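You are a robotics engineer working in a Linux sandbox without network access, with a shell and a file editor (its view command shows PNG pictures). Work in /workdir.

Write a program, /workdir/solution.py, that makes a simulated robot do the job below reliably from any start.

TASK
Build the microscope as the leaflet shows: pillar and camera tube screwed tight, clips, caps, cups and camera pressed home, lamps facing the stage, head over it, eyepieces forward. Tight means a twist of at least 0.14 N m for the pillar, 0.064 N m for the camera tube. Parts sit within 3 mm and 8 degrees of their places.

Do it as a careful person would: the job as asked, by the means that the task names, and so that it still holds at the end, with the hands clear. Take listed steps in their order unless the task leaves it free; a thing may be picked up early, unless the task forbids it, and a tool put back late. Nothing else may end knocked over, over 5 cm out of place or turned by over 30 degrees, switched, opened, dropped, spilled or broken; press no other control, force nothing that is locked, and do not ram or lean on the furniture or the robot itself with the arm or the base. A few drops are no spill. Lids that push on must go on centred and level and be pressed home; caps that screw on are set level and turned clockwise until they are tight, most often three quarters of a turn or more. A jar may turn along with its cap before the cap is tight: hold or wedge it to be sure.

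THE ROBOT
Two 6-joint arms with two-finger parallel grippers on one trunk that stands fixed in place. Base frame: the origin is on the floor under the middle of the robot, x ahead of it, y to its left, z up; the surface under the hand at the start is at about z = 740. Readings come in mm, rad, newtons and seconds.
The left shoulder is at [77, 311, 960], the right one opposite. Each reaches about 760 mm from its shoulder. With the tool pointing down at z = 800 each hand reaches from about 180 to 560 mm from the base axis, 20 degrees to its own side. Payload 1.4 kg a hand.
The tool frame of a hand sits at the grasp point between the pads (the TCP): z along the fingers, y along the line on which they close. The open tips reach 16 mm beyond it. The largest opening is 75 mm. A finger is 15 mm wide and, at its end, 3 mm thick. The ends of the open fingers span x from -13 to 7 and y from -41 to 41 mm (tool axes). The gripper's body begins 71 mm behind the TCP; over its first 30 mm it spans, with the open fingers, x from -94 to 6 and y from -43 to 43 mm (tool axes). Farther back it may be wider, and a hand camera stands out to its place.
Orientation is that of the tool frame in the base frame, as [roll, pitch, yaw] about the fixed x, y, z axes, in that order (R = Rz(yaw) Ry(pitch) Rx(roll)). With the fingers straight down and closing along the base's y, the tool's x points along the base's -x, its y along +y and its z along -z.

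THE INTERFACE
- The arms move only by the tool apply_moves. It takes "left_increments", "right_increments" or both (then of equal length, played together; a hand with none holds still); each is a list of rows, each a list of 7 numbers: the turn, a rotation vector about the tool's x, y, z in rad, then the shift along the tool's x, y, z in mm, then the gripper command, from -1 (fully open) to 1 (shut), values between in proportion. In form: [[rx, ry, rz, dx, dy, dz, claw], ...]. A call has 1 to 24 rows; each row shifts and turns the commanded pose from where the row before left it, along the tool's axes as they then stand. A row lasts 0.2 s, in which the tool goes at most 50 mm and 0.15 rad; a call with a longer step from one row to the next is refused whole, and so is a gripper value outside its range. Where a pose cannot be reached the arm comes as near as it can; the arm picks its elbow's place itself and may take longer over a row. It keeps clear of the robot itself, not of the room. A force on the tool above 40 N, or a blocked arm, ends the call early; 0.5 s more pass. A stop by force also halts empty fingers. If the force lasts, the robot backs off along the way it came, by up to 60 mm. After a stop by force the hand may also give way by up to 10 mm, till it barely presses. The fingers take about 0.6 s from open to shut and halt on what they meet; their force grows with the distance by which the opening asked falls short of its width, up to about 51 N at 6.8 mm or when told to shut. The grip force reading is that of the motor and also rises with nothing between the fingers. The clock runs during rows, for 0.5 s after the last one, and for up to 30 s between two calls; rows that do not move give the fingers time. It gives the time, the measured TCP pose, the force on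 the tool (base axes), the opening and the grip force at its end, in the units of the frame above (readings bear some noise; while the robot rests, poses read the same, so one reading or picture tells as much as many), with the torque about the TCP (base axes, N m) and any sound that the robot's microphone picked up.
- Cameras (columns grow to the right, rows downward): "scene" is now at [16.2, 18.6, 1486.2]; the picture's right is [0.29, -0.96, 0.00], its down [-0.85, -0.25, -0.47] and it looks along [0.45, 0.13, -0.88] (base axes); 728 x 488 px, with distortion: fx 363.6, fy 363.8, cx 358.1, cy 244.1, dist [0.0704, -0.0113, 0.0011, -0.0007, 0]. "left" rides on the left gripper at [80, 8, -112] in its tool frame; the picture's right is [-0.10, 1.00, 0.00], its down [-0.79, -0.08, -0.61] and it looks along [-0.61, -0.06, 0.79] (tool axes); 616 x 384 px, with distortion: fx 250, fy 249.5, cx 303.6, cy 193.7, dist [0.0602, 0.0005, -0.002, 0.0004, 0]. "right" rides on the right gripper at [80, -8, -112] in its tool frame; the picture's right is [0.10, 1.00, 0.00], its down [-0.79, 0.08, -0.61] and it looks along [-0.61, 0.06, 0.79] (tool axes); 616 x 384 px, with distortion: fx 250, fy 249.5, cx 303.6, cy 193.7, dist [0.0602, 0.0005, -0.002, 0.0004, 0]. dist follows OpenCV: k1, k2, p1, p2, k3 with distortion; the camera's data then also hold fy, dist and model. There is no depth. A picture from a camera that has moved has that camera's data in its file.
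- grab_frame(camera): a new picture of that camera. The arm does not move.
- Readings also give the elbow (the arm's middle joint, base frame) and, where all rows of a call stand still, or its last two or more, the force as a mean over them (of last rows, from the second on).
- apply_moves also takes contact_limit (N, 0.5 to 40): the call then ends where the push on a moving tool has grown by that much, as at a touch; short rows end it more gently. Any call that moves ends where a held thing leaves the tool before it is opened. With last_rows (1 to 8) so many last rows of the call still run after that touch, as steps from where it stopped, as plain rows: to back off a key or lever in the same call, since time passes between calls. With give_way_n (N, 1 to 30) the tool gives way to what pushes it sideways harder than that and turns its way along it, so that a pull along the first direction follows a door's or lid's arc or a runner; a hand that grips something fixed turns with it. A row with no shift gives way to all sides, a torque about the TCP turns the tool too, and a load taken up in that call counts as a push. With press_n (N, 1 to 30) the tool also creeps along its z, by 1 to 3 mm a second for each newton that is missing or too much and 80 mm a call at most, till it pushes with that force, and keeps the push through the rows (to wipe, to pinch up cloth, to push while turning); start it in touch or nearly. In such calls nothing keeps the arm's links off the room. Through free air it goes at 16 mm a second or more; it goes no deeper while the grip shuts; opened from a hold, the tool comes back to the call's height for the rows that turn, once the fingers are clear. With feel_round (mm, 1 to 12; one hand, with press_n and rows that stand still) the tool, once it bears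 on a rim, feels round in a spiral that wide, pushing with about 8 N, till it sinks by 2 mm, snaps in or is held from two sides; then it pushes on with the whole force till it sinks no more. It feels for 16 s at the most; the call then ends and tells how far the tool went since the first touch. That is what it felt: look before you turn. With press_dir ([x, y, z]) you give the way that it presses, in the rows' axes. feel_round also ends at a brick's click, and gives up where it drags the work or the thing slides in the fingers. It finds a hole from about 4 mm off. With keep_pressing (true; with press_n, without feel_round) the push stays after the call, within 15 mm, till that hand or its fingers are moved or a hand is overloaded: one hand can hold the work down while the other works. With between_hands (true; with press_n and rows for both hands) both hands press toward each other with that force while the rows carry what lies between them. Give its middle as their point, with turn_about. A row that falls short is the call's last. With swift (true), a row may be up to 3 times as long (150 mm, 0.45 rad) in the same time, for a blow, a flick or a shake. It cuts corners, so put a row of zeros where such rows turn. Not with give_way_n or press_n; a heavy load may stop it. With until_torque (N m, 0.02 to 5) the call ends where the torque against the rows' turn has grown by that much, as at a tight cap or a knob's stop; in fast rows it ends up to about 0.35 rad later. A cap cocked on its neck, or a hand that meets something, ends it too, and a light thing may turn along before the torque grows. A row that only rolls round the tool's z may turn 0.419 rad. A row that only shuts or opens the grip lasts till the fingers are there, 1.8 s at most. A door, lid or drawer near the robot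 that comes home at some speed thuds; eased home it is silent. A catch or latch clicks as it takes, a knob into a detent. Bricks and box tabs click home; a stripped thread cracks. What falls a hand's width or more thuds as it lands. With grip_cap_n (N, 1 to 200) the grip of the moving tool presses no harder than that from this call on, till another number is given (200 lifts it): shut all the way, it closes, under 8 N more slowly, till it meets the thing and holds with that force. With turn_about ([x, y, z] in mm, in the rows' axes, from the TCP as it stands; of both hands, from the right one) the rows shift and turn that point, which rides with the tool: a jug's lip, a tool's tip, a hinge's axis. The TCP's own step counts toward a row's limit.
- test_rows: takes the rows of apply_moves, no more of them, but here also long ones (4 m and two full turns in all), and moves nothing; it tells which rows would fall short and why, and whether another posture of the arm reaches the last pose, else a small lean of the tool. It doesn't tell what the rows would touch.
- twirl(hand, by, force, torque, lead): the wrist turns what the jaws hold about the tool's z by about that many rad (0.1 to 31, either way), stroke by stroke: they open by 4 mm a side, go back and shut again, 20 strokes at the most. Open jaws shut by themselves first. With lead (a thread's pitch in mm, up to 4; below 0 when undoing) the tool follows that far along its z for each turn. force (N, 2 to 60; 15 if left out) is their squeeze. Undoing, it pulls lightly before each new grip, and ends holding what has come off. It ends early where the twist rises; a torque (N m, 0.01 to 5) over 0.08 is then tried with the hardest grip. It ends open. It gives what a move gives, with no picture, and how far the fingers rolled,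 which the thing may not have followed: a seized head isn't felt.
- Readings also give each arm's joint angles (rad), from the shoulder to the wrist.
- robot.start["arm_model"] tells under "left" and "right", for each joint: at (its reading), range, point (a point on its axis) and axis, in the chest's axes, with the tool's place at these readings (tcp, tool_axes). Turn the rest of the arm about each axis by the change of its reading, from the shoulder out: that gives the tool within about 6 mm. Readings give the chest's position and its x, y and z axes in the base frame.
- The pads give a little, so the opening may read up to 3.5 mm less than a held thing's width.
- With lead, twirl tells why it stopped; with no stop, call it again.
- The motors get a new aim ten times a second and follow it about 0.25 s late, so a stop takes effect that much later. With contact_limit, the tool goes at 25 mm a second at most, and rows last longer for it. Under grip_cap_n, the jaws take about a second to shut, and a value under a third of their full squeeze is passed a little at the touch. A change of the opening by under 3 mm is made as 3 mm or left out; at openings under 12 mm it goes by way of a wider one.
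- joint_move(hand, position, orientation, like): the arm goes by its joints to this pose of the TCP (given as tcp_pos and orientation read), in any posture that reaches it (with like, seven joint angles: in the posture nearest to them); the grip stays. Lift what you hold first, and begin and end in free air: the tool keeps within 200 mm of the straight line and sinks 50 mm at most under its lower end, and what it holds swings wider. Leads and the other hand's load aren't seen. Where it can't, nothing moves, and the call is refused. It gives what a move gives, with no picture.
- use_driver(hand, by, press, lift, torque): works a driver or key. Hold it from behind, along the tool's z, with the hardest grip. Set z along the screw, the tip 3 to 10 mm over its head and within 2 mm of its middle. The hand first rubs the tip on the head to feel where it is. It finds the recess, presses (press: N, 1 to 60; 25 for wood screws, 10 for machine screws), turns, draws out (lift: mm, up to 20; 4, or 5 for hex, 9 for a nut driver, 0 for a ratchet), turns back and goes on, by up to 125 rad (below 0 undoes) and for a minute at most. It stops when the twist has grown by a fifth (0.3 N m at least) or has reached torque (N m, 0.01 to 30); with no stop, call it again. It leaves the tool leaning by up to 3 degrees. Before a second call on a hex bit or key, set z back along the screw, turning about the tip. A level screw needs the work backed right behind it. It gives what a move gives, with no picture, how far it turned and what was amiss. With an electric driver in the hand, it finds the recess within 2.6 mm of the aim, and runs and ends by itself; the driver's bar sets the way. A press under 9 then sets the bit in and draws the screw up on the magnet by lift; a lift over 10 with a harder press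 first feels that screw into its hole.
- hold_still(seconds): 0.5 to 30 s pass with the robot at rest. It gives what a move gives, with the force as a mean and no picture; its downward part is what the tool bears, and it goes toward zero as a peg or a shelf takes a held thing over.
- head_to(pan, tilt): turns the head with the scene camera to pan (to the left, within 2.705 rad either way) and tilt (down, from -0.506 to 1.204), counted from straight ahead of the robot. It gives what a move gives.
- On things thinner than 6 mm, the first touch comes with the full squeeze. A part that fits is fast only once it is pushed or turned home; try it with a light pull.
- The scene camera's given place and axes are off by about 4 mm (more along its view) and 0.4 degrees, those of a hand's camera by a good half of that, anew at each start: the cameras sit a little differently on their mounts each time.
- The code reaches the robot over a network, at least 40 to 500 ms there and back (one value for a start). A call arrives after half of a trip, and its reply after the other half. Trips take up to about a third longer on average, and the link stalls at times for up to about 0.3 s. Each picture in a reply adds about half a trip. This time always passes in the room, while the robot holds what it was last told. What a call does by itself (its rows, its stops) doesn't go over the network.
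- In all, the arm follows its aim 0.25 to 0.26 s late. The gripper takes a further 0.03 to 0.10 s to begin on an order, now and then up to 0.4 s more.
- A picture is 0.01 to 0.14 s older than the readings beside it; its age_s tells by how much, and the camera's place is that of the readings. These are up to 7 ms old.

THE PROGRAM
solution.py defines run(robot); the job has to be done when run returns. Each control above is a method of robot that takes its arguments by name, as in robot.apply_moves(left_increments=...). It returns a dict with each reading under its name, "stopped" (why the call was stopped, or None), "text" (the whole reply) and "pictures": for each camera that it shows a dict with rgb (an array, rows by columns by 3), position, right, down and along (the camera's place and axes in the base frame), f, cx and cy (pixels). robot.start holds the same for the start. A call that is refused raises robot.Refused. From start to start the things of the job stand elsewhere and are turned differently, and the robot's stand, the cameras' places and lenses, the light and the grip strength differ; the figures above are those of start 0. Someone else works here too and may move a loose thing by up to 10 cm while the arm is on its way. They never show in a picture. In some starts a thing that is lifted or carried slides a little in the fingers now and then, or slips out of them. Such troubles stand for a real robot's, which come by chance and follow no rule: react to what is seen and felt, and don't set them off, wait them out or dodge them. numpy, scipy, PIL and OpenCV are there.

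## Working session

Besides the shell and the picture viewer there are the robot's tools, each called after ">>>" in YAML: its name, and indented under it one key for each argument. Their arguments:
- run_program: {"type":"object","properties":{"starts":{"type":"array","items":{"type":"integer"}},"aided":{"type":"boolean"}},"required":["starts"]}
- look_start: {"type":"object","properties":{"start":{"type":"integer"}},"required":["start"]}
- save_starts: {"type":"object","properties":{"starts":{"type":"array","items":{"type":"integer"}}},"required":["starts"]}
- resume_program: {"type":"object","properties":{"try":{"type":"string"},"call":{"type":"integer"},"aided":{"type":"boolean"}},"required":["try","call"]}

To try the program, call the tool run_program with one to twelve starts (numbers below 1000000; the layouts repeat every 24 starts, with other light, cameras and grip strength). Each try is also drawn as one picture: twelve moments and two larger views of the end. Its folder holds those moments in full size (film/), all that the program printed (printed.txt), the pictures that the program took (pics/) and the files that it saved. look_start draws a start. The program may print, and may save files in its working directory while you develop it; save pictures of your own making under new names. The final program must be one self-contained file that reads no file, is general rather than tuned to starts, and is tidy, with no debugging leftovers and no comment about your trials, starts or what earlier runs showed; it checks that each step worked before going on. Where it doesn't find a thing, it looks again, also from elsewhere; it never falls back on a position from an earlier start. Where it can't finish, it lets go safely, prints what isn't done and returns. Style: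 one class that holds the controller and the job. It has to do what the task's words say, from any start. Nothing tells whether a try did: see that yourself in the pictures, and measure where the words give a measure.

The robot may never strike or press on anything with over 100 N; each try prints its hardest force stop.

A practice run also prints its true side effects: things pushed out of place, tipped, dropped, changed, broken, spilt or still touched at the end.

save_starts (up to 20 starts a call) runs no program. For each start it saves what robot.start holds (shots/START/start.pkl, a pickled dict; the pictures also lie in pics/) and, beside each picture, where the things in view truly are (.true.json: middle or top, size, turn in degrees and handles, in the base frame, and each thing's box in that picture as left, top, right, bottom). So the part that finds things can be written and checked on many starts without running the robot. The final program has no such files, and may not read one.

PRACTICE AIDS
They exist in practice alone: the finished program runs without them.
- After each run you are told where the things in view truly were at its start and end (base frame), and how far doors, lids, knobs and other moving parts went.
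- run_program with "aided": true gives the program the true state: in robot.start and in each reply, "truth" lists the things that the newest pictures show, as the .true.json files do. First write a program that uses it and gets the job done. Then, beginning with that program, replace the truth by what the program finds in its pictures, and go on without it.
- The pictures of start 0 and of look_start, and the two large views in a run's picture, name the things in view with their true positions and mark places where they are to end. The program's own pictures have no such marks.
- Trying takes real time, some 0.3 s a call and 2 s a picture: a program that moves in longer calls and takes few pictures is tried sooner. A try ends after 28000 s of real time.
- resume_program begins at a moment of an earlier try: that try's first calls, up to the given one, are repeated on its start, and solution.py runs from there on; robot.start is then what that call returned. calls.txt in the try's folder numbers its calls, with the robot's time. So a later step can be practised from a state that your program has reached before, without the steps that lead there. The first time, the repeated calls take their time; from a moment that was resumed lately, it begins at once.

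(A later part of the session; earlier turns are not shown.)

```bash
cd /workdir; cat src/k_control.py; cat dev/harness.py
```

```text
# ---------------------------------------------------------------- the controller and the job

STIFFNESS = np.array([80, 78, 80, 20, 10, 10.0])
SAG = 1 / np.array([80, 78, 80, 10, 10, 10])
FRICTION = np.array([4.3, 4.3, 4.3, 5.5, 6, 6.5]) * 1e-3
SQUEEZE = {"filter": 12, "plate": 15, "cap": 35, "cup": 28, "eyepiece": 30, "sleeve": 25, "tube": 30}
SCREWS = {"pillar": SimpleNamespace(squeeze=35, press=2, twist=0.21, strokes=1, turns=4, lead=1.5, last=200 * DEG),
          "tube": SimpleNamespace(squeeze=16, press=6, twist=0.15, strokes=2, turns=3, lead=1.0, last=50 * DEG)}
ASKEW = {"clip": 5 * DEG, "lamp": 3.5 * DEG, "arm": 0.9 * DEG, "head": 2.5 * DEG}


def likeliest(misses, catch):
    """Where best to aim for a seat's mouth, counted from where it is seen, when a part has met its rim at these spots."""
    spots = np.mgrid[-4:4.1:0.25, -4:4.1:0.25].reshape(2, -1).T * catch
    likely = (1 + ((spots / catch) ** 2).sum(1) / 6) ** -3
    for miss in misses:
        likely *= 1 - 0.85 * np.exp(-(np.linalg.norm(spots - miss, axis=1) / catch) ** 4)
    return spots[(np.exp(-cdist(spots, spots, "sqeuclidean") / (1 + catch ** 2)) @ likely).argmax()]


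class Trouble(Exception):
    """A step has not worked."""


class Builder:
    """Builds the microscope."""

    def __init__(self, robot):
        self.robot, self.belief = robot, Belief()
        self.aim = {hand: tool_pose(robot.start, hand) for hand in SIDE}
        self.claw = {hand: -1.0 for hand in SIDE}
        self.drift = {hand: 20 for hand in SIDE}
        self.steps, self.snapped, self.missing = leaflet_steps(), False, []
        self.random, self.setbacks = np.random.default_rng(0), (Trouble, robot.Refused, np.linalg.LinAlgError)
        self.take(robot.start)

    # ------------------------------------------------------------ moving the arms

    def take(self, reply):
        self.reply = reply
        for sound in re.findall("snap|click|pop", "".join(re.findall("^heard.*", reply["text"], re.MULTILINE))):
            self.snapped = sound != "pop"
        for hand in SIDE:
            self.belief.take_reading(hand, joint_angles(reply, hand), reply[hand + "_width"])

    def play(self, hand, aims, **options):
        """Commands one posture after another, counted as the joints read."""
        rows, last, aims = [], self.aim[hand], np.clip(aims, JOINT_LOW + 0.01, JOINT_HIGH - 0.01)
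        sag = self.heavy(hand) and max(np.linalg.norm(jacobian(hand, aim)[3:] @ self.lead(hand, aim)) for aim in aims)
        if sag > 0.14 and self.heave(hand, forward(hand, aims)):
            return
        for aim in forward(hand, aims):
            step = difference(aim, last)
            count = int(max(np.linalg.norm(step[:3]) / 48, np.linalg.norm(step[3:]) / 0.14)) + 1
            rows += [nudged(last, step * (i + 1) / count) for i in range(count)]
            last = aim
        for first in range(0, len(rows), 24):
            poses = [self.aim[hand]] + rows[first:first + 24]
            steps = [inverse(a) @ b for a, b in zip(poses, poses[1:])]
            increments = [[*rotvec(step).tolist(), *step[:3, 3].tolist(), self.claw[hand]] for step in steps]
            self.drift[hand] += 1
            self.arrive(hand, poses[-1], self.robot.apply_moves(**{hand + "_increments": increments}, **options))

    def arrive(self, hand, aim, reply):
        """Takes the reply to a move to this commanded pose, and sees that it has not been cut short."""
        self.take(reply)
        self.aim[hand] = aim
        if reply["stopped"] or "commanded pose" in reply["text"] or "out of reach" in reply["text"]:
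            self.aim[hand], self.belief.push[hand] = tool_pose(reply, hand), np.zeros(6)
            self.drift[hand] += 20
            if "left the tool" in reply["text"]:
                self.gripped = np.inf
            raise Trouble(f"the {hand} arm stopped: {reply['stopped'] or 'out of reach'}")

    def command(self, hand, aim):
        """Commands a pose near the last one outright, by the joints. Tells whether the robot has taken it."""
        try:
            reply = self.robot.joint_move(hand=hand, position=aim[:3, 3].tolist(), like=list(self.reply[hand + "_joint angles"]),
                                          orientation=Rotation.from_matrix(aim[:3, :3]).as_euler("xyz").tolist())
        except self.robot.Refused:
            return False
        self.drift[hand] = 0
        self.arrive(hand, aim, reply)
        return True

    def heave(self, hand, aims):
        """Runs through commanded poses by short joint moves, for a load that makes the arm sag too far for rows.
        Tells whether the robot has taken the first of them."""
        first = True
        for i, aim in enumerate(aims, 1):
            step = difference(aim, self.aim[hand])
            if i == len(aims) or max(np.linalg.norm(step[:3]), 250 * np.linalg.norm(step[3:])) > 25:
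                if not self.command(hand, aim) and first:
                    return False
                first = False
        return True

    def lead(self, hand, read):
        """By how much the command has to lead an arm's joints for its load."""
        return (burden(hand, read) - burden(hand, read, *self.belief.load(hand))) * SAG

    def friction(self, hand, read):
        """By how much friction holds an arm's joints back from their command."""
        return FRICTION + 0.08 * np.abs(self.belief.torques(hand, read)) / STIFFNESS

    def follow(self, hand, path, speed=36):
        """Eases the joints through these readings, with the command ahead by what friction will hold back."""
        start, friction = self.belief.read[hand], self.friction(hand, path[-1])
        path = np.vstack([start, path])
        path = np.vstack([start] + [np.linspace(a, b, 2 + int(np.abs(b - a).max() / 0.1))[1:] for a, b in zip(path, path[1:])])
        tools = forward(hand, path)
        steps = np.array([difference(b, a) for a, b in zip(tools, tools[1:])])
        far = np.maximum(np.linalg.norm(steps[:, :3], axis=1), 330 * np.linalg.norm(steps[:, 3:], axis=1)) + 1e-6
        rows = far.sum() / speed
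        count = math.ceil(min(rows + 5, 4 + 6 * rows))
        tick = np.arange(count) + 1.0
        pace = np.minimum(1, np.minimum(tick / 3, ((count + 1 - tick) / 5) ** 1.6))
        marks, along = np.cumsum(pace) / pace.sum() * far.sum(), np.append(0, np.cumsum(far))
        wanted = np.column_stack([np.interp(marks, along, joint) for joint in path.T])
        lead, end_lead = self.lead(hand, start), self.lead(hand, path[-1])
        lag = backward(hand, self.aim[hand]) - start - lead - self.belief.push[hand] / STIFFNESS
        way, aims = np.clip(lag / friction, -1, 1), []
        for i, (before, row) in enumerate(zip(np.vstack([start, wanted]), wanted)):
            coming = wanted[min(i + 2, count - 1)] - before
            way = np.where(np.abs(coming) > 0.0015, np.clip(way + np.sign(coming), -1, 1), way)
            aims.append(row + lead + (end_lead - lead) * marks[i] / marks[-1] + friction * way)
        self.belief.push[hand] = np.zeros(6)
        self.play(hand, np.array(aims))

    def reading(self, hand, tool):
        """What an arm's joints read when its tool truly has this pose."""
        joints = backward(hand, inverse(self.belief.foot(hand)) @ tool)
        return joints - self.belief.bend(hand, joints - self.belief.bend(hand, joints))

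    def load(self, hand):
        part = self.belief.held(hand)
        return part and (part.shape, part.pose)

    def heavy(self, hand):
        return self.belief.load(hand)[:1] > (0.3,)

    def room(self, hand, width=None):
        """The least gap that an arm leaves as it stands, with its fingers as they are or at this opening."""
        belief = self.belief
        return min(Space(belief, hand).clearance(belief.posture(hand), belief.width[hand] if width is None else width, self.load(hand)))

    def route(self, hand, posture):
        belief = self.belief
        return Space(belief, hand).route(belief.posture(hand), posture, belief.width[hand], self.load(hand))

    def anchor(self, hand):
        """Commands the present pose outright now and then, since a long chain of increments drifts."""
        if self.drift[hand] > 12 and self.room(hand) > 8:
            self.command(hand, self.aim[hand])

    def travel(self, hand, posture):
        """Goes to a posture by a way that is free."""
        route = self.route(hand, posture)
        if route is None and self.room(hand) < 20:
            self.back_off(hand, 50)
            route = self.route(hand, posture)
        if route is None:
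            raise Trouble(f"the {hand} arm finds no free way")
        self.anchor(hand)
        speed = 18 if self.heavy(hand) else 28 if self.load(hand) else 36
        self.follow(hand, [joints - self.belief.bend(hand, joints) for joints in route], speed)
        self.anchor(hand)

    def go(self, hand, tool):
        self.travel(hand, Space(self.belief, hand).postures(tool))

    def slide(self, hand, tool, speed=8):
        """Takes the tool to a pose along a straight line."""
        start = self.belief.pose(hand)
        step = difference(tool, start)
        shares = np.linspace(0, 1, 2 + int(np.linalg.norm(step[:3]) / 15))[1:]
        path = np.array([self.reading(hand, nudged(start, share * step)) for share in shares])
        if slack(path).min() < -0.02:
            raise Trouble(f"the {hand} arm cannot reach")
        self.follow(hand, path, speed)

    def withdraw(self, hand, *steps):
        """Shifts the tool by the first of these steps, or of their halves, that leaves most room, as far as the arm reaches."""
        belief, space = self.belief, Space(self.belief, hand)
        tools = np.array([[shifted(belief.pose(hand), share * scale * step) for share in (0.25, 0.5, 1)]
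                          for scale in (1, 0.5) for step in steps])
        reads = np.clip(space.postures(tools) - space.bend, JOINT_LOW + 0.02, JOINT_HIGH - 0.02)
        room = np.minimum(*space.clearance(reads + space.bend, belief.width[hand], self.load(hand)))
        astray = np.linalg.norm((space.tools(reads + space.bend) - tools)[..., :3, 3], axis=-1).max(1)
        merit = np.minimum(room.min(1), 0) + 0.05 * np.minimum(room[:, -1], 10) - 0.4 * np.arange(len(tools)) - 0.5 * astray
        self.follow(hand, reads[merit.argmax()], 12)

    def back_off(self, hand, far):
        back = -self.belief.pose(hand)[:3, 2]
        self.withdraw(hand, far * back, far * unit(Z + back), far * Z)

    def relax(self, hand):
        """Takes back all of an arm's push."""
        read = self.belief.read[hand]
        self.belief.push[hand] = np.zeros(6)
        self.play(hand, np.linspace(backward(hand, self.aim[hand]), read + self.lead(hand, read), 4)[1:])

    def settle(self, hand, tool, point=None, loose=None, tolerance=0.8):
        """Brings a point that rides with the tool to where it is at this pose, less exactly along the loose direction.

        The last millimetres are left to the wrist, and to the joints that friction lets go on the way they went."""
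        point, weigh = tool[:3, 3] if point is None else point, np.eye(6) * [1, 1, 1, 55, 55, 55]
        if loose is not None:
            weigh[:3, :3] -= 0.8 * np.outer(loose, loose)
        for _ in range(9 if loose is None else 14):
            read, friction = self.belief.read[hand], self.friction(hand, self.belief.read[hand])
            steps = both(self.belief.foot(hand)) @ lever(point - tool[:3, 3]) @ jacobian(hand, self.belief.posture(hand))
            moves, miss = weigh @ steps, weigh @ lever(point - tool[:3, 3]) @ difference(tool, self.belief.pose(hand))
            if np.linalg.norm(miss[:3]) < tolerance and np.linalg.norm(miss[3:]) < 1.1 * tolerance:
                break
            aim = backward(hand, self.aim[hand])
            lag = aim - read - self.lead(hand, read)
            if np.linalg.norm(steps[:3] @ (lag - np.clip(lag, -1.3 * friction, 1.3 * friction))) > 12 + 5 * self.heavy(hand):
                self.note("STRAINED", (lag * 1e3).round().tolist())
                self.relax(hand)
                break
            miss *= min(1, 9 / np.linalg.norm(miss[:3]))
            way = np.clip(lag / friction, -1, 1)
            jump = np.linalg.norm(moves, axis=0) * friction * 0.2
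            choices = []
            for free in (np.array([*arm, 1, 1, 1], bool) for arm in np.ndindex(2, 2, 2)):
                turn = np.zeros(6)
                turn[free] = np.linalg.lstsq(moves[:, free], miss, rcond=None)[0]
                risk = (jump * free * np.where(turn * way > 0, 0.7, 1.5))
                choices.append((np.sum((moves @ turn - miss) ** 2) + risk @ risk, turn))
            turn = min(choices, key=lambda choice: choice[0])[1]
            turn *= np.abs(turn) * np.linalg.norm(moves, axis=0) > 0.25
            back = friction * (np.sign(turn) * np.maximum(0.6 - way * np.sign(turn), 0) - 0.8 * way * (turn == 0))
            self.play(hand, aim + np.outer([0.6, 1, 1, 1], back) + np.outer([0.1, 0.45, 0.75, 0.9], turn))
        return lever(point - tool[:3, 3]) @ difference(tool, self.belief.pose(hand))

    def fall(self, hand, point):
        """The step of a point that rides with the tool when the shoulder alone lowers it by a radian."""
        return self.belief.foot(hand)[:3, :3] @ jacobian(hand, self.belief.posture(hand), apply(inverse(self.belief.foot(hand)), point))[:3, 1]

    def dip(self, hand, point, axis, depth):
        """Moves a point that rides with the tool against an axis by the shoulder alone, which makes for a sure path.

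        Friction holds the other joints. If the point meets something, it bears on it with a few newtons."""
        read, aim = self.belief.read[hand], backward(hand, self.aim[hand])
        inside, rest, way = apply(inverse(self.belief.pose(hand)), point), read + self.lead(hand, read), np.sign(depth)
        end = rest[1] + way * self.friction(hand, read)[1] - depth / (self.fall(hand, point) @ axis)
        aims = np.tile((aim + rest) / 2, (4, 1))
        for extra in (0, 0.005, 0.010, 0.016):
            aims[:, 1] = np.linspace(backward(hand, self.aim[hand])[1], end + way * extra, 5)[1:]
            self.play(hand, aims)
            if way * ((point - apply(self.belief.pose(hand), inside)) @ axis - depth) > -0.6:
                break

    def bear(self, hand, path, point, forces, **options):
        """Runs through tool poses while a point that rides with the tool pushes with these forces, one for each."""
        belief = self.belief
        inside, aims, last, way = apply(inverse(belief.pose(hand)), point), [], belief.read[hand], np.zeros(6)
        belief.push[hand] = np.zeros(6)
        for tool, force in zip(path, np.broadcast_to(forces, (len(path), 3))):
            read = self.reading(hand, tool)
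            if slack(read) < -0.12:
                raise Trouble(f"the {hand} arm cannot reach")
            push = jacobian(hand, read, apply(forward(hand, read), inside))[:3].T @ force * 1e-3
            way = np.where(np.abs(read - last) > 0.002, np.sign(read - last), way) * bool(aims)
            way[1] = way[1] or 0.8 * np.clip(push[1] / 0.5, -1, 1)
            give = 1 / STIFFNESS + belief.errors[belief.span(hand, FLEX)]
            aims.append(read + self.lead(hand, read) + push * give + way * self.friction(hand, read))
            last = read
        belief.push[hand] = push
        self.play(hand, np.array(aims), **options)

    def twist(self, hand, pose):
        """The torque in N m that a tool gives about the z axis of a pose."""
        arm = (self.belief.pose(hand)[:3, 3] - pose[:3, 3]) * 1e-3
        return -(self.reply[hand + "_wrist_torque"] + cross(arm, self.reply[hand + "_wrist_force"])) @ pose[:3, 2]

    def open(self, hand, width):
        self.claw[hand] = 1 - 2 * min(width, 75) / 75
        if abs(self.belief.width[hand] - min(width, 75)) > 1.5:
            self.play(hand, np.tile(backward(hand, self.aim[hand]), (3, 1)))

    def prepare(self, hand, width):
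        """Brings empty fingers to this opening, once they have room for that."""
        for _ in range(3 * (abs(width - self.belief.width[hand]) > 3)):
            if min(self.room(hand, opening) for opening in np.linspace(width, self.belief.width[hand], 6)) < 3:
                self.back_off(hand, 35)
        self.open(hand, width)

    def shut(self, hand, force):
        self.claw[hand] = 1.0
        self.play(hand, np.tile(backward(hand, self.aim[hand]), (3, 1)), grip_cap_n=force)
        return self.belief.width[hand]

    def park(self, hand):
        if np.abs(self.belief.read[hand] - PARK).max() > 0.2:
            self.travel(hand, PARK)

import sys,os,glob,json,pickle,time,importlib.util,traceback
os.environ['OMP_NUM_THREADS']=os.environ['OPENBLAS_NUM_THREADS']='1'
import numpy as np, cv2
cv2.setNumThreads(1)
def load():
    src=''.join(open(f).read() for f in sorted(glob.glob('/workdir/src/[a-z]_*.py')))
    open('prog.py','w').write(src); spec=importlib.util.spec_from_file_location('prog',os.path.abspath('prog.py')); m=importlib.util.module_from_spec(spec); sys.modules['prog']=m; spec.loader.exec_module(m); return m
sys.path.insert(0,'/workdir/dev'); P=load(); np.set_printoptions(precision=1,suppress=True,linewidth=220)
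class Tap:
    def __init__(s,robot): s.r=robot; s.n=0; s.start=robot.start; s.Refused=robot.Refused; s.sounds=[]; s.truth=None
    def __getattr__(s,k):
        f=getattr(s.r,k)
        def g(**kw):
            s.n+=1; r=f(**kw)
            for l in r['text'].split('\n'):
                if any(w in l.lower() for w in('sound','click','thud','crack','hear')): s.sounds.append(l); LOG.write('   SOUND %d %s %s\n'%(s.n,l,r.get('heard')))
            if r.get('truth'): s.truth=r['truth']
            if 'reach' in r['text']: LOG.write('   REACH %d %s\n'%(s.n,[l for l in r['text'].split('\n') if 'reach' in l]))
            if r.get('stopped'): LOG.write('   STOP %d %s\n'%(s.n,r['stopped']))
            return r
        return g
LOG=open('log.txt','w',buffering=1); JL=open('joints.txt','w',buffering=1); os.makedirs('seen',exist_ok=True)
def fmt(w):
    if isinstance(w,np.ndarray) and w.shape==(6,): return '[%.1f %.1f %.1f|%.1f %.1f %.1f]'%(*w[:3],*np.degrees(w[3:]))
    if isinstance(w,(float,np.floating)): return '%.2f'%w
    if isinstance(w,(list,tuple)): return '('+' '.join(map(fmt,w))+')'
    return str(w)
SH={id(v):k for k,v in P.SHAPES.items()}
def dump(obj,f):
    p=pickle.Pickler(open(f,'wb')); p.persistent_id=lambda o:SH.get(id(o)) if isinstance(o,P.Shape) else None; p.dump(obj)
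def undump(f):
    u=pickle.Unpickler(open(f,'rb')); u.persistent_load=lambda k:P.SHAPES[k]; return u.load()
class Dev(P.Builder):
    def note(s,*w): LOG.write('%d '%s.robot.n+' '.join(map(fmt,w))+s.err+'\n'); s.err=''
    err=''
    def spy(s,hand):
        if not AIDED: return ''
        if not s.robot.truth: s.robot.grab_frame(camera=hand)
        return [(x['name'][-6:],x['centre'][2],x['yaw']) for x in s.things() if x['name'] in('pillar','camera tube','microscope head','focus arm') and x['centre'][2]>840]
    def spy_on(s,part):
        if s.robot.truth: s.against(part)
        return ''
    def things(s): T=s.robot.truth or []; return T['things'] if isinstance(T,dict) else T
    def look(s,name,*a,**k):
        s.robot.truth=None; n=s.robot.n+1
        try: return super().look(name,*a,**k)
        finally:
            p=s.view.picture
            if a and s.robot.truth: s.against(a[-1] if a[-1].holder is not None or a[0].holder is None else a[0])
            dump((s.view.name,p.rgb,p.lens,p.distortion,p.read,s.belief),'seen/%d.pkl'%n)
            if AIDED: TRUTH[n]=s.things()
    def miss(s,t,T):
        B=s.belief; m=P.apply(B.pose(t),t.shape.middle); c=[x for x in T if NAMES.get(x['name'])==t.kind]
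        if not c: return None
        x=min(c,key=lambda x:np.linalg.norm(m-x['centre'])); return m-x['centre'],x
    def against(s,t):
        B=s.belief; T=s.things(); e,b=s.miss(t,T),s.miss(t.seat.parent if t.seat else B.things[1],T)
        if e: s.err=' ~%s t%.0f/%s y%s z%s'%((e[0]-(b[0] if b else 0)).round(1),P.angle(B.pose(t)[:3,2],P.Z)/P.DEG,e[1]['tilt'],e[1]['yaw'],e[1]['centre'][2])
    def search(s,everywhere):
        s.note('SEARCH',everywhere,[t.kind for t in s.belief.things if t.lost]); n=s.robot.n; lost=[t for t in s.belief.things if t.lost]; super().search(everywhere); P.TRACE.clear()
        T=[x for k,v in TRUTH.items() if k>n for x in v]; b=s.miss(s.belief.things[1],T); out=[]
        for t in lost:
            e=None if t.lost else s.miss(t,T)
            if t.lost or (e and np.linalg.norm(e[0]-(b[0] if b else 0))>7): out.append(t.kind+(' LOST' if t.lost else str(e[0].round())))
        import resource; s.note('SEARCHED',out,'MB',resource.getrusage(0).ru_maxrss//1024); s.save('search')
    def play(s,hand,aims,**k):
        try: super().play(hand,aims,**k)
        finally:
            r=s.belief.read[hand]; JL.write('%d %s lag %s fr %s tcp %s w %.1f f %s\n'%(s.robot.n,hand[0],((P.backward(hand,s.aim[hand])-r-s.lead(hand,r))*1e3).round(),(s.friction(hand,r)*1e3).round(),s.belief.pose(hand)[:3,3],s.belief.width[hand],np.array(s.reply[hand+'_wrist_force'])))
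        if time.time()>T0+s.limit*60 or os.path.getsize('/workdir/tmp/crashes')>=s.crashes: raise SystemExit
    limit=999; crashes=7
    def save(s,tag):
        dump((s.robot.n,{k:v for k,v in s.__dict__.items() if k not in('robot','view','reply','setbacks')}),'state_%d.pkl'%s.robot.n); pickle.dump(TRUTH,open('truth.pkl','wb'))
        s.note('== SAVED',tag,'clock %.0f cpu %.0f real %.0f'%(s.reply['clock'],time.process_time(),time.time()-T0))
    def restore(s,f):
        s.robot.n,d=undump(f); s.__dict__.update(d); s.drift={h:20 for h in P.SIDE}; s.take(s.robot.start)
    def achieve(s,seat):
        if seat.kind in s.skip and seat.part is None: return None
        n=s.robot.n
        try: why=super().achieve(seat)
        except Exception:
            LOG.write('CRASH '+traceback.format_exc()); why='crash'; open('/workdir/tmp/crashes','a').write('x')
            seat.flaw='crash'
            try: s.recover()
            except Exception: LOG.write('CRASH '+traceback.format_exc())
        if s.robot.n>n or why: s.note('== FAILED' if why else '== DONE',seat.kind,why or ''); s.save(seat.kind)
        return why
    def build(s):
        s.survey()
        for step in s.steps:
            for i,seat in enumerate(step):
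                bearers=[t for t in s.belief.of(seat.on) if t.seat or seat.on=='base']
                if not bearers: continue
                seat.parent=bearers[i%len(bearers)]; s.achieve(seat)
                if seat.part is None and seat.kind in('pillar','sleeve','arm','head'): return
            if step[0].kind=='tube': s.achieve(seat.parent.seat)
        s.square_up()
    skip=()
TRUTH={}; T0=time.time(); AIDED=False
NAMES={'microscope base':'base','blue filter':'filter','stage plate':'plate','spot lamp':'lamp','spacer sleeve':'sleeve','focus arm':'arm','microscope head':'head','eyepiece':'eyepiece','stage clip':'clip','pillar':'pillar','pillar cap':'cap','camera tube':'tube','microscope camera':'camera','eye cup':'cup'}
```

```bash
cd /workdir; cat src/d_picture.py; grep -n -A8 '"clip"' src/c_parts.py | head -40; cat dev/show.py; cat dev/f.sh
```

```text
# ---------------------------------------------------------------- pictures and the edges in them

TABLE = 740.0


class Picture:
    """One picture with its lens, and the camera's pose as the robot reads it."""

    def __init__(self, data):
        self.rgb = np.asarray(data["rgb"])
        self.height, self.width = self.rgb.shape[:2]
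        self.lens = np.array([[data["f"], 0, data["cx"]], [0, data["fy"], data["cy"]], [0, 0, 1.0]])
        self.distortion = np.array(data["dist"], float)
        self.read = frame(data["position"], square(np.column_stack([data["right"], data["down"], data["along"]])))

    @property
    @functools.lru_cache(maxsize=4)
    def smooth(self):
        return cv2.GaussianBlur(self.rgb.astype(np.float32), (0, 0), 0.7)

    def project(self, points):
        """Pixels of points given in the camera's frame."""
        depth = np.maximum(points[..., 2], 1e-3)
        x, y = np.clip(points[..., 0] / depth, -2.2, 2.2), np.clip(points[..., 1] / depth, -2.2, 2.2)
        k1, k2, p1, p2, _ = self.distortion
        r2 = x * x + y * y
        scale = 1 + (k1 + k2 * np.minimum(r2, 3.5)) * np.minimum(r2, 3.5)
        return np.stack([self.lens[0, 0] * (x * scale + 2 * p1 * x * y + p2 * (r2 + 2 * x * x)) + self.lens[0, 2],
                         self.lens[1, 1] * (y * scale + p1 * (r2 + 2 * y * y) + 2 * p2 * x * y) + self.lens[1, 2]], -1)

    def rays(self, pixels):
        """Unit rays through pixels, in the camera's frame."""
        flat = cv2.undistortPointsIter(np.asarray(pixels, float).reshape(-1, 1, 2), self.lens, self.distortion,
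                                       None, None, (cv2.TERM_CRITERIA_COUNT, 12, 0)).reshape(-1, 2)
        return unit(np.column_stack([flat, np.ones(len(flat))]))

    def contains(self, pixels, margin=0):
        return ((pixels[..., 0] >= margin) & (pixels[..., 0] <= self.width - 1 - margin)
                & (pixels[..., 1] >= margin) & (pixels[..., 1] <= self.height - 1 - margin))

    def sample(self, pixels, image=None):
        pixels = np.asarray(pixels, np.float32)
        return cv2.remap(self.smooth if image is None else image, pixels[..., 0], pixels[..., 1], cv2.INTER_LINEAR,
                         borderMode=cv2.BORDER_REPLICATE)


def cast(scene, camera, rays):
    """Depth, material and owner (index into the scene, -1 for the table) along rays of a camera."""
    rays = rays @ camera[:3, :3].T
    depth = np.where(rays[:, 2] < -1e-3, (TABLE - 6 - camera[2, 3]) / np.minimum(rays[:, 2], -1e-3), 1e5)
    material, owner = np.where(depth < 1500, MAT, NOTHING), np.full(len(rays), -1)
    for index, (shape, pose) in enumerate(scene):
        far, kind = shape.cast((camera[:3, 3] - pose[:3, 3]) @ pose[:3, :3], rays @ pose[:3, :3])
        nearer = far < depth
        depth[nearer], material[nearer], owner[nearer] = far[nearer], kind[nearer], index
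    return depth, material, owner


class Edges:
    """The visible edges of one thing of a scene, and the picture's contrast across each of them."""

    STEP = 0.5

    def __init__(self, picture, camera, scene, index, most=360):
        shape, pose = scene[index]
        self.picture = picture
        seen = inverse(camera) @ pose
        points, directions, exists = shape.outline(inverse(seen)[:3, 3])
        inside = apply(seen, points)
        pixels = picture.project(inside)
        tangents = picture.project(inside + 0.2 * directions @ seen[:3, :3].T) - pixels
        sight = np.linalg.norm(tangents, axis=1) * inside[:, 2] / (0.2 * picture.lens[0, 0])
        ids = np.flatnonzero(exists & (inside[:, 2] > 20) & picture.contains(pixels, 3) & (sight > 0.25))
        ids = ids[np.linspace(0, len(ids) - 1, min(len(ids), 3 * most)).astype(int)]
        self.count = 0
        if not len(ids):
            return
        far = np.linalg.norm(inside[ids], axis=1)
        ids = ids[cast(scene, camera, inside[ids] / far[:, None])[0] > far - 1.2]
        if not len(ids):
            return
        normals = unit(tangents[ids])[:, ::-1] * [1, -1]
        far = np.linalg.norm(inside[ids], axis=1)
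        beside = np.concatenate([pixels[ids] + way * normals for way in (-1.6, -0.3, 0.3, 1.6)])
        depth, material, owner = (v.reshape(4, -1) for v in cast(scene, camera, picture.rays(beside)))
        sharp = (material[1] != material[2]) | (np.abs(depth[1] - depth[2]) > 6)
        sharp |= (material[0] != material[3]) & (ids >= len(points) - len(shape.ridges))
        thin = (material[0] == material[3]) & (material[1] != material[2])
        before, after = np.where(thin, material[1], material[0]), np.where(thin, material[2], material[3])
        contrast = COLOURS[after] - COLOURS[before]
        hidden = ((owner != index) & (owner >= 0) & ((depth < far - 2) | (material == NOTHING))).any(0)
        keep = sharp & ~hidden & (owner == index).any(0) & (np.linalg.norm(contrast, axis=1) > 45)
        keep = np.flatnonzero(keep)
        keep = keep[np.linspace(0, len(keep) - 1, min(len(keep), most)).astype(int)]
        self.ids, self.count = ids[keep], len(keep)
        self.points, self.pixels, self.normals = points[self.ids], pixels[self.ids], normals[keep]
        self.shiny = ((before == METAL) | (after == METAL))[keep] & ((before != BLACK) & (after != BLACK))[keep]
        self.weight = np.where(self.shiny, 0.5, 1.0)
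        self.contrast, self.before, self.after = contrast[keep], before[keep], after[keep]

    def measure(self, reach):
        """Samples the picture across each edge, so many pixels to both sides."""
        self.reach, contrast, before, after = reach, self.contrast, self.before, self.after
        self.offsets = np.arange(-self.reach, self.reach + 0.01, self.STEP)
        steps = np.arange(-self.reach - 1, self.reach + 1.01, self.STEP)
        line = self.pixels[:, None] + steps[None, :, None] * self.normals[:, None]
        sideways = self.normals[:, None, ::-1] * [0.8, -0.8]
        colours = (self.picture.sample(line + sideways) + self.picture.sample(line - sideways)) / 2
        change = colours[:, 4:] - colours[:, :-4]
        level = (colours[:, 4:] + colours[:, :-4]).mean(2) / 2
        response = np.einsum("nsc,nc->ns", change, unit(contrast))
        grey = change.sum(2) / math.sqrt(3)
        green = (change @ [-0.75, 0.65, 0.1]) * ((after == MAT).astype(float) - (before == MAT))[:, None]
        on_mat = ((after == MAT) | (before == MAT))[:, None]
        shiny = np.where(on_mat, np.maximum(2.0 * green + 0.45 * np.abs(grey), 0),
                         0.8 * np.where(((before == WHITE) | (after == WHITE))[:, None], response, np.abs(grey)))
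        response = np.where(self.shiny[:, None], shiny, response) * self.picture.contains(line[:, 2:-2])
        clearness = np.maximum(response, 0) / (0.25 * level + 25)
        self.strength = np.clip((clearness - 0.1) / 0.45, 0, 1)
        left, middle, right = response[:, :-2], response[:, 1:-1], response[:, 2:]
        peak = (middle > left) & (middle >= right)
        self.peaks = self.offsets[1:-1] + self.STEP * np.clip((right - left) / np.maximum(
            2 * (2 * middle - left - right), 1e-9), -0.5, 0.5)
        self.belief = peak * self.strength[:, 1:-1] * (0.6 + 0.4 * np.minimum(clearness[:, 1:-1] / 2, 1))

    def score(self, moves):
        """How well the edges fit when each is moved along its normal; one row of moves per guess."""
        columns = np.rint((moves + self.reach) / self.STEP).astype(int)
        found = self.strength[np.arange(self.count), np.clip(columns, 0, len(self.offsets) - 1)]
        return (found * (np.abs(moves) <= self.reach)) @ self.weight / self.weight.sum()

    def match(self, moves, spread):
        """For each edge, where the picture has it and how sure that is, given that it is expected at moves."""
        likely = self.belief * np.exp(-0.5 * ((self.peaks - moves[:, None]) / spread) ** 2)
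        total = likely.sum(1)
        return (likely * self.peaks).sum(1) / np.maximum(total, 1e-9), self.weight * total / (total + 0.15)

    def motion(self, camera, pose):
        """Where the edges lie along their normals for these poses, and how that changes with a step of the thing."""
        world = apply(pose, self.points)
        inside = (world - camera[:3, 3]) @ camera[:3, :3]
        pixels = self.picture.project(inside)
        slopes = np.stack([((self.picture.project(inside + 0.05 * axis) - pixels) * self.normals).sum(1) / 0.05
                           for axis in (X, Y, Z)], 1) @ camera[:3, :3].T
        return ((pixels - self.pixels) * self.normals).sum(1), np.hstack([slopes, cross(world - pose[:3, 3], slopes)])


def search(edges, slopes, prior):
    """The step, drawn from a wide prior, under which the edges fit best."""
    random, root = np.random.default_rng(0), np.linalg.cholesky(prior)
    middle, scatter, best = np.zeros(6), np.eye(6), np.zeros((1, 6))
    for _ in range(8):
        guesses = np.vstack([best, middle + random.standard_normal((700, 6)) @ scatter.T])
        merit = edges.score(guesses @ (slopes @ root).T) - 0.004 * (guesses ** 2).sum(1)
        best = guesses[np.argsort(-merit)[:24]]
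        middle, scatter = best[:5].mean(0), np.linalg.cholesky(np.cov(best.T) + 2e-4 * np.eye(6))
    return root @ best[0]


def align(picture, camera, scene, index, prior):
    """Fits a thing's edges, given the covariance of its pose against the camera.

    Gives the step to where it is seen, the information in the picture about that step with its gradient,
    and the share and the number of its edges that were found; None if too little of it is in view."""
    shape, start = scene[index]
    scene, step, stiff = list(scene), np.zeros(6), np.linalg.inv(prior)
    edges = Edges(picture, camera, scene, index)
    if edges.count < 14:
        return None
    slopes = edges.motion(camera, start)[1]
    doubt = math.sqrt(np.percentile(((slopes @ prior) * slopes).sum(1), 85))
    if doubt > 1.7:
        edges.measure(min(round(3 * doubt) + 2, 45))
        step = search(edges, slopes, prior)
    for spreads in ([(2.5, 1.8, 1.3)] if doubt > 4 else []) + [(1.6, 1.2, 0.9, 0.8)]:
        if step.any():
            scene[index] = shape, nudged(start, step)
            edges = Edges(picture, camera, scene, index)
            if edges.count < 14:
                return step, np.zeros((6, 6)), np.zeros(6), 0.0, 0.0
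        edges.measure(round(3 * spreads[0]))
        for width in spreads:
            moves, slopes = edges.motion(camera, nudged(start, step))
            found, weight = edges.match(moves, width)
            information = slopes.T @ (slopes * weight[:, None]) / width ** 2
            gradient = slopes.T @ (weight * (found - moves)) / width ** 2 + information @ step
            step = np.linalg.solve(stiff + information, gradient)
    return step, information, gradient, weight.sum() / edges.weight.sum(), weight.sum()


33:    "clip": Shape(
34-        lathe([(r, z, METAL) for r, z in ((0, -8.3), (0.8, -8.3), (1.6, -6.4), (1.6, 0), (5.25, 0), (5.25, 13.2), (4.2, 14.2),
35-                                          (0, 14.2))]),
36-        block((-3.6, -38.5, 2.3), (3.6, -4.5, 3.6), METAL), spacing=1.5),
37-    "lamp": Shape(
38-        lathe([(0, -11, METAL), (3, -11, METAL), (4, -9.5, METAL), (4, 0, BLACK), (7.3, 0, BLACK), (7.3, 20.5, BLACK),
39-               (5.2, 24.5, BLACK), (0, 24.5, BLACK)]),
40-        *(rod(a, b, 2.4, METAL) for a, b in zip(GOOSENECK, GOOSENECK[1:])),
41-        lathe([(0, 0, BLACK), (4.8, 0, BLACK), (8.5, 6.4, BLACK), (8.5, 20.5, BLACK), (7.3, 20.5, CREAM), (0, 20.5, CREAM)],
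"show.py RUN call[:kind] ... -> tmp/m.png (crops round the kind, or whole)"
import sys,os,glob,pickle,importlib.util
from lib import *
import lib; sys.modules['prog']=lib
def undump(f):
    u=pickle.Unpickler(open(f,'rb')); u.persistent_load=lambda k:SHAPES[k]; return u.load()
def seen(run,n):
    name,rgb,K,D,read,B=undump(f'{run}/seen/{n}.pkl'); p=Picture(dict(rgb=rgb,f=K[0,0],fy=K[1,1],cx=K[0,2],cy=K[1,2],dist=D,position=read[:3,3],right=read[:3,0],down=read[:3,1],along=read[:3,2])); return name,p,B
def rundir(a): return sorted(glob.glob('/workdir/runs/*'))[-1] if a=='-' else glob.glob('/workdir/runs/*'+a)[-1]
if __name__=='__main__':
    run=rundir(sys.argv[1]); ims=[]; S=int(os.environ.get('S',330))
    for a in sys.argv[2:]:
        n,_,k=a.partition(':'); name,p,B=seen(run,n); C=B.camera(name,p)[0]; sc=B.scene(); raw=k.endswith('!'); k=k.rstrip('!'); z=1
        if '*' in k: k,z=k.split('*'); z=float(z)
        if k:
            ts=[t for t in B.things if t.kind==k]; c=apply(B.pose(name),np.zeros(3)) if name in SIDE else C[:3,3]; t=min(ts,key=lambda t:np.linalg.norm(B.pose(t)[:3,3]-c))
            m=apply(inverse(C)@B.pose(t),t.shape.middle); u=p.project(m); r=z*(t.shape.radius+14)*p.lens[0,0]/m[2]; box=(u[0]-r,u[1]-r,u[0]+r,u[1]+r)
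            im=overlay(p,C,sc,[] if raw else range(len(B.things)),zoom=S/2/r,box=box,flip=name!='scene')
        else: im=overlay(p,C,sc,[] if raw else range(len(B.things)),zoom=1,flip=name!='scene')
        cv2.putText(im,n,(3,14),0,0.5,(0,255,255),1); ims.append(im)
    mont(ims,'/workdir/tmp/m.png',min(len(ims),int(os.environ.get('C',4))))
#!/bin/bash
# f.sh RUN START A B : log excerpt
awk -v a=$3 -v b=$4 '{n=($1=="SOUND"||$1=="STOP"||$1=="REACH")?$2:$1} n>=a && n<=b' /workdir/runs/$1_start$2/log.txt | cut -c1-${W:-170} | sed 's/heard: //; s/  */ /g'
```

```bash
cd /workdir/dev; for s in 123 124 128; do echo "=== $s"; grep -n "watch\|MOVED\|held\|TROUBLE\|poised\|DONE\|FAILED\|plan " ../runs/038_start$s/log.txt | cut -d: -f2- | cut -c1-170 | head -42; done
```

```text
=== 123
91 plan plate 1.77 ((left 22.51))
95 TROUBLE the plate has been moved
110 plan plate 1.79 ((left 22.51))
121 held 0.64 58.20
124 held 0.86 58.00
126 watch (0.84) (0.80) [ 1.3 -0.2 10.6]  ~[-0.3 -0.7  1.4] t0/1 y73.0 z770.0
130 poised [0. 0.] [0.4 0.1 0.7|0.1 0.0 0.1]
134 watch (0.86) (0.72) [-0.1  0.   2.8]  ~[ 0.1 -0.3  0.6] t1/0 y73.0 z763.0
163 == DONE plate 
163 plan clip 7.54 ((left 60.00))
185 held 0.82 9.60
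189 held None 9.40
194 MOVED clip 0.41 0.42 [-1.6 -0.2 -6.1|3.5 -14.6 13.3] ~[0. 0. 0.] t0/0 y-95.0 z760.0
194 watch (0.55 0.56) (0.83 0.83) [-2.2  3.   7.5]  ~[-3.9 -1.4 -7.2] t12/3 y-170.0 z779.0
199 poised [0. 0.] [0.3 -0.3 0.8|0.1 -0.6 0.1]
203 watch (0.26 0.27) (0.85 0.83) [-0.6 -3.1  1.2]  ~[-4.8 -1.5 -6.9] t1/10 y-171.0 z773.0
212 TROUBLE the clip does not sit in its place
233 plan clip 11.64 ((left 2.45) (left 44.98))
238 TROUBLE the clip has been moved
259 plan clip 12.82 ((right 22.63) (left 44.99))
264 TROUBLE the clip has been moved
286 plan clip 14.76 ((left 44.99))
302 MOVED clip 0.31 0.72 [-0.9 -1.7 7.5|16.5 18.9 0.5]
302 held 0.79 9.40
306 MOVED clip 0.36 0.51 [0.2 3.2 1.3|3.7 -1.1 11.2]
306 held 0.00 9.40
308 TROUBLE the left arm cannot reach
315 MOVED clip 0.58 0.65 [-3.0 -1.7 -3.3|8.7 -13.4 -3.2]
315 held 0.72 9.40
320 TROUBLE in recovery the clip has been moved
342 plan clip 11.24 ((left 59.98))
363 held 0.79 9.40
368 MOVED clip 0.27 0.40 [-12.8 6.9 -0.2|1.1 -0.1 -10.7]
368 held 0.80 9.40
373 watch (0.79 0.44) (0.57 0.85) [-3.5 -2.2 11.7]  ~[ 0.6  3.7 -0.4] t3/4 y68.0 z777.0
375 poised [0. 0.] [0.8 -0.1 0.5|-0.2 0.0 0.2]
385 watch (0.77 0.54) (0.60 0.84) [ 2.9  2.2 12.2]  ~[ 0.8  2.5 -0.1] t4/8 y65.0 z777.0
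388 poised [0. 0.] [-0.4 0.1 -1.0|0.2 0.1 -0.2]
398 watch (0.81 0.47) (0.60 0.84) [ 1.4  0.7 12.7]  ~[ 0.2  2.4 -0.6] t1/4 y64.0 z778.0
403 poised [-0.2  0.5] [0.2 0.3 -0.7|-0.1 0.3 -0.2]
414 watch (0.72 0.53) (0.60 0.84) [ 1.4  5.  14.3]  ~[1.2 2.  0.4] t1/4 y64.0 z779.0
420 poised [-0.2 -0.8] [-0.9 0.3 -1.3|0.2 0.2 0.5]
=== 124
78 plan plate 1.92 ((left 52.50))
91 held 0.86 58.00
95 held 0.86 58.00
100 watch (0.49 0.64) (0.69 0.80) [-0.7 -0.4  8.1]  ~[-0.5 -0.7 -0.1] t1/0 y-173.0 z769.0
105 poised [0. 0.] [0.5 -0.3 0.8|0.3 0.5 -0.1]
111 watch (None 0.86) (0.74 0.79) [-2.5  0.4  3.8]  ~[-0.7 -0.4 -0.5] t1/1 y-173.0 z765.0
127 poised [0. 0.] [0.1 0.5 -1.0|-0.1 -0.1 0.1]
132 watch (0.71 0.85) (0.74 0.82) [-0.9  0.6  4.1]  ~[-1.2 -0.7 -0.2] t0/1 y-173.0 z765.0
138 watch (0.77 0.85) (0.75 0.82) [0.6 0.3 4.5]  ~[-0.7 -0.5 -0.8] t1/1 y-173.0 z766.0
147 poised [0. 0.] [-0.6 -0.1 -1.0|-0.1 0.2 0.1]
153 watch (0.69 0.85) (0.73 0.81) [-1.3  2.4  4.4]  ~[-0.7 -1.5 -0.8] t1/1 y-173.0 z766.0
169 TROUBLE the left arm stopped: stopped in row 4 (left hand): the force on the tool passed its limit at 40 N (the readings are from after the stop); the commanded pose 
199 == DONE plate 
199 plan clip 6.36 ((left 59.99))
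217 MOVED wide tray 0.39 0.46 [1.9 -0.3 1.4|-0.2 -0.3 0.3]
217 held 0.80 9.50
221 held None 9.50
226 MOVED clip 0.40 0.51 [-2.5 0.6 0.1|5.4 10.4 1.4] ~[0. 0. 0.] t0/0 y-176.0 z760.0
226 watch (0.82 0.51) (0.83 0.85) [ 5.2 -2.5 12.7]  ~[-3.8  2.8 -0.6] t13/2 y142.0 z778.0
231 poised [0. 0.] [3.4 0.3 -4.4|-0.5 -2.3 -0.3]
244 MOVED clip 0.58 0.59 [0.3 -0.4 0.0|-4.3 -7.3 -1.5] ~[0. 0. 0.] t0/0 y-176.0 z760.0
244 watch (None 0.67) (0.85 0.83) [ 0.7  1.8 19.1]  ~[-3.6  2.5 -0.7] t8/9 y140.0 z784.0
250 poised [0. 0.] [0.6 -0.2 1.3|-0.1 -0.3 -0.1]
261 MOVED clip 0.54 0.57 [-0.7 -0.5 9.1|8.0 14.7 -0.5] ~[0. 0. 0.] t0/0 y-176.0 z760.0
261 watch (None 0.72) (0.73 0.83) [ 2.1 -1.4 20.3]  ~[-5.2  1.2  8.7] t17/1 y141.0 z776.0
264 poised [0. 0.] [5.3 -11.3 -43.3|-1.8 -0.7 -2.0]
264 TROUBLE something is in the way of the clip
272 MOVED clip 0.36 0.70 [-3.0 -2.6 -5.7|16.7 -5.3 0.5]
272 held 0.80 9.50
285 plan clip 11.82 ((left 59.98))
305 held 0.63 11.10
308 held None 11.10
313 MOVED base 0.33 0.55 [-2.0 -6.7 0.0|-0.4 0.1 -0.8]
315 watch (0.76 None) (0.47 None) [  7.  -19.9  -1.1]  ~[344.5 -57.2  18.5] t4/90 y140.0 z745.0
316 poised [0. 0.] [8.7 -21.9 13.1|-2.6 -3.0 -3.0]
316 TROUBLE something is in the way of the clip
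323 TROUBLE in recovery the wide tray has been moved
   STOP 391 stopped in row 24 (left hand): the held thing left the tool; the commanded pose is now the measured one
391 TROUBLE in recovery the left arm stopped: stopped in row 24 (left hand): the held thing left the tool; the commanded pose is now the measured one
506 plan clip 15.17 ((left 9.79) (left 9.79) (left 2.45) (left 59.91))
511 TROUBLE the head has been moved
533 plan clip 15.27 ((left 59.91))
=== 128
103 EXP plan 5.71 [-0. -9. 44.] 56.00 1
113 EXP held tcp [ 804.9 -230.5  818.6] lead (0.00 -71.00 -45.00 -90.00 0.00 1.00) lag (0.00 85.00 42.00 90.00 4.00 -0.00) off [-1.4 -0.1 -9.2|-0.1 0.7 -0.2] [-2.7  1.   
114 EXP TROUBLE lift stopped in row 4 (right hand): the arm was blocked; the commanded pose is now the measured one
118 EXP TROUBLE relift stopped in row 9 (right hand): the arm was blocked; the commanded pose is now the measured one
120 EXP TROUBLE down stopped in row 11 (right hand): the arm was blocked; the commanded pose is now the measured one
137 plan plate 1.66 ((left 37.48))
150 held 0.72 59.10
153 held 0.86 58.80
158 watch (0.68 0.66) (0.83 0.80) [-1.6 -2.   7. ]  ~[ 0.  -0.8 -0.2] t1/0 y180.0 z768.0
163 poised [0. 0.] [0.3 -0.3 0.0|-0.2 -0.0 -0.1]
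169 watch (0.79 0.84) (0.83 0.77) [0.5 2.4 4.3]  ~[-0.5 -0.7 -0.9] t1/1 y180.0 z766.0
185 poised [0. 0.] [-0.3 0.9 -0.9|0.4 0.1 0.1]
191 watch (0.72 0.81) (0.84 0.80) [0.2 2.8 4.5]  ~[-0.1 -0.4 -0.7] t0/1 y180.0 z766.0
196 watch (0.70 0.63) (0.75 0.80) [0.6 2.3 6.1]  ~[ 0.4 -1.8 -1.1] t0/1 y180.0 z768.0
197 poised [0. 0.] [-0.2 -0.2 -1.2|0.0 -0.1 -0.3]
203 watch (0.74 0.72) (0.82 0.80) [0.3 1.5 4.6]  ~[-0.4 -1.5 -0.7] t0/1 y180.0 z766.0
232 == DONE plate 
232 plan clip 7.36 ((left 37.49))
254 held 0.74 9.40
258 held 0.33 9.40
260 watch (0.25) (0.82) [-1.1  0.1 13.8]  ~[-0.5  0.2  0.6] t0/20 y-116.0 z778.0
266 poised [0. 0.] [-0.3 0.3 0.1|-0.2 0.4 0.1]
276 watch (0.27) (0.81) [ 0.1  1.3 11.2]  ~[-1.3  1.1 -0.2] t1/21 y-116.0 z776.0
276 poised [-0.2  0.2] [0.0 -0.5 0.3|-0.3 0.4 0.1]
286 MOVED clip 0.28 0.49 [-3.7 -5.7 0.9|-9.3 5.8 3.9] ~[0. 0. 0.] t0/0 y-88.0 z760.0
286 watch (0.61) (0.81) [ 6.2 -3.2 13.2]  ~[-5.1 -4.5  1. ] t10/21 y-116.0 z777.0
293 poised [0. 0.] [-1.5 -0.0 -6.6|-0.4 0.2 -0.0]
293 TROUBLE something is in the way of the clip
299 MOVED clip 0.43 0.73 [1.3 0.7 -6.6|16.0 24.8 5.8]
299 held 0.80 9.40
302 TROUBLE in recovery the left arm stopped: out of reach
307 held 0.76 9.40
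315 TROUBLE in recovery the clip could not be laid down flat
337 plan clip 9.44 ((left 44.99))
359 held 0.71 9.40
364 held 0.67 9.40
374 plan clip 10.11 ((left 44.98))
396 held 0.79 9.40
400 held 0.14 9.40
406 MOVED clip 0.22 0.45 [-2.9 4.6 0.7|-10.4 -2.0 17.2] ~[0. 0. 0.] t0/0 y-88.0 z760.0
406 watch (0.48 0.68) (0.83 0.84) [-3.2 -1.9 19.2]  ~[-6.9  7.6  6.9] t3/1 y124.0 z776.0
415 poised [0. 0.] [-3.4 2.1 -4.6|0.5 0.7 0.3]
```

```bash
cd /workdir/dev; ls ../runs/038_start123/seen | sort -n | awk -F. '$1>180 && $1<204' | tr '\n' ' '; ls ../runs/038_start124/seen | sort -n | awk -F. '$1>214 && $1<246' | tr '\n' ' '; S=360 C=4 python show.py 038_start123 '185:clip' '189:clip' '193:clip' '194:clip' '185:clip!' '189:clip!' '193:clip!' '194:clip!'; cp ../tmp/m.png ../tmp/m1.png; S=360 C=4 python show.py 038_start124 '217:clip' '221:clip' '225:clip' '226:clip' '217:clip!' '221:clip!' '225:clip!' '226:clip!'
```

```text
185.pkl 189.pkl 193.pkl 194.pkl 202.pkl 203.pkl 217.pkl 221.pkl 225.pkl 226.pkl 242.pkl 243.pkl 244.pkl 
```

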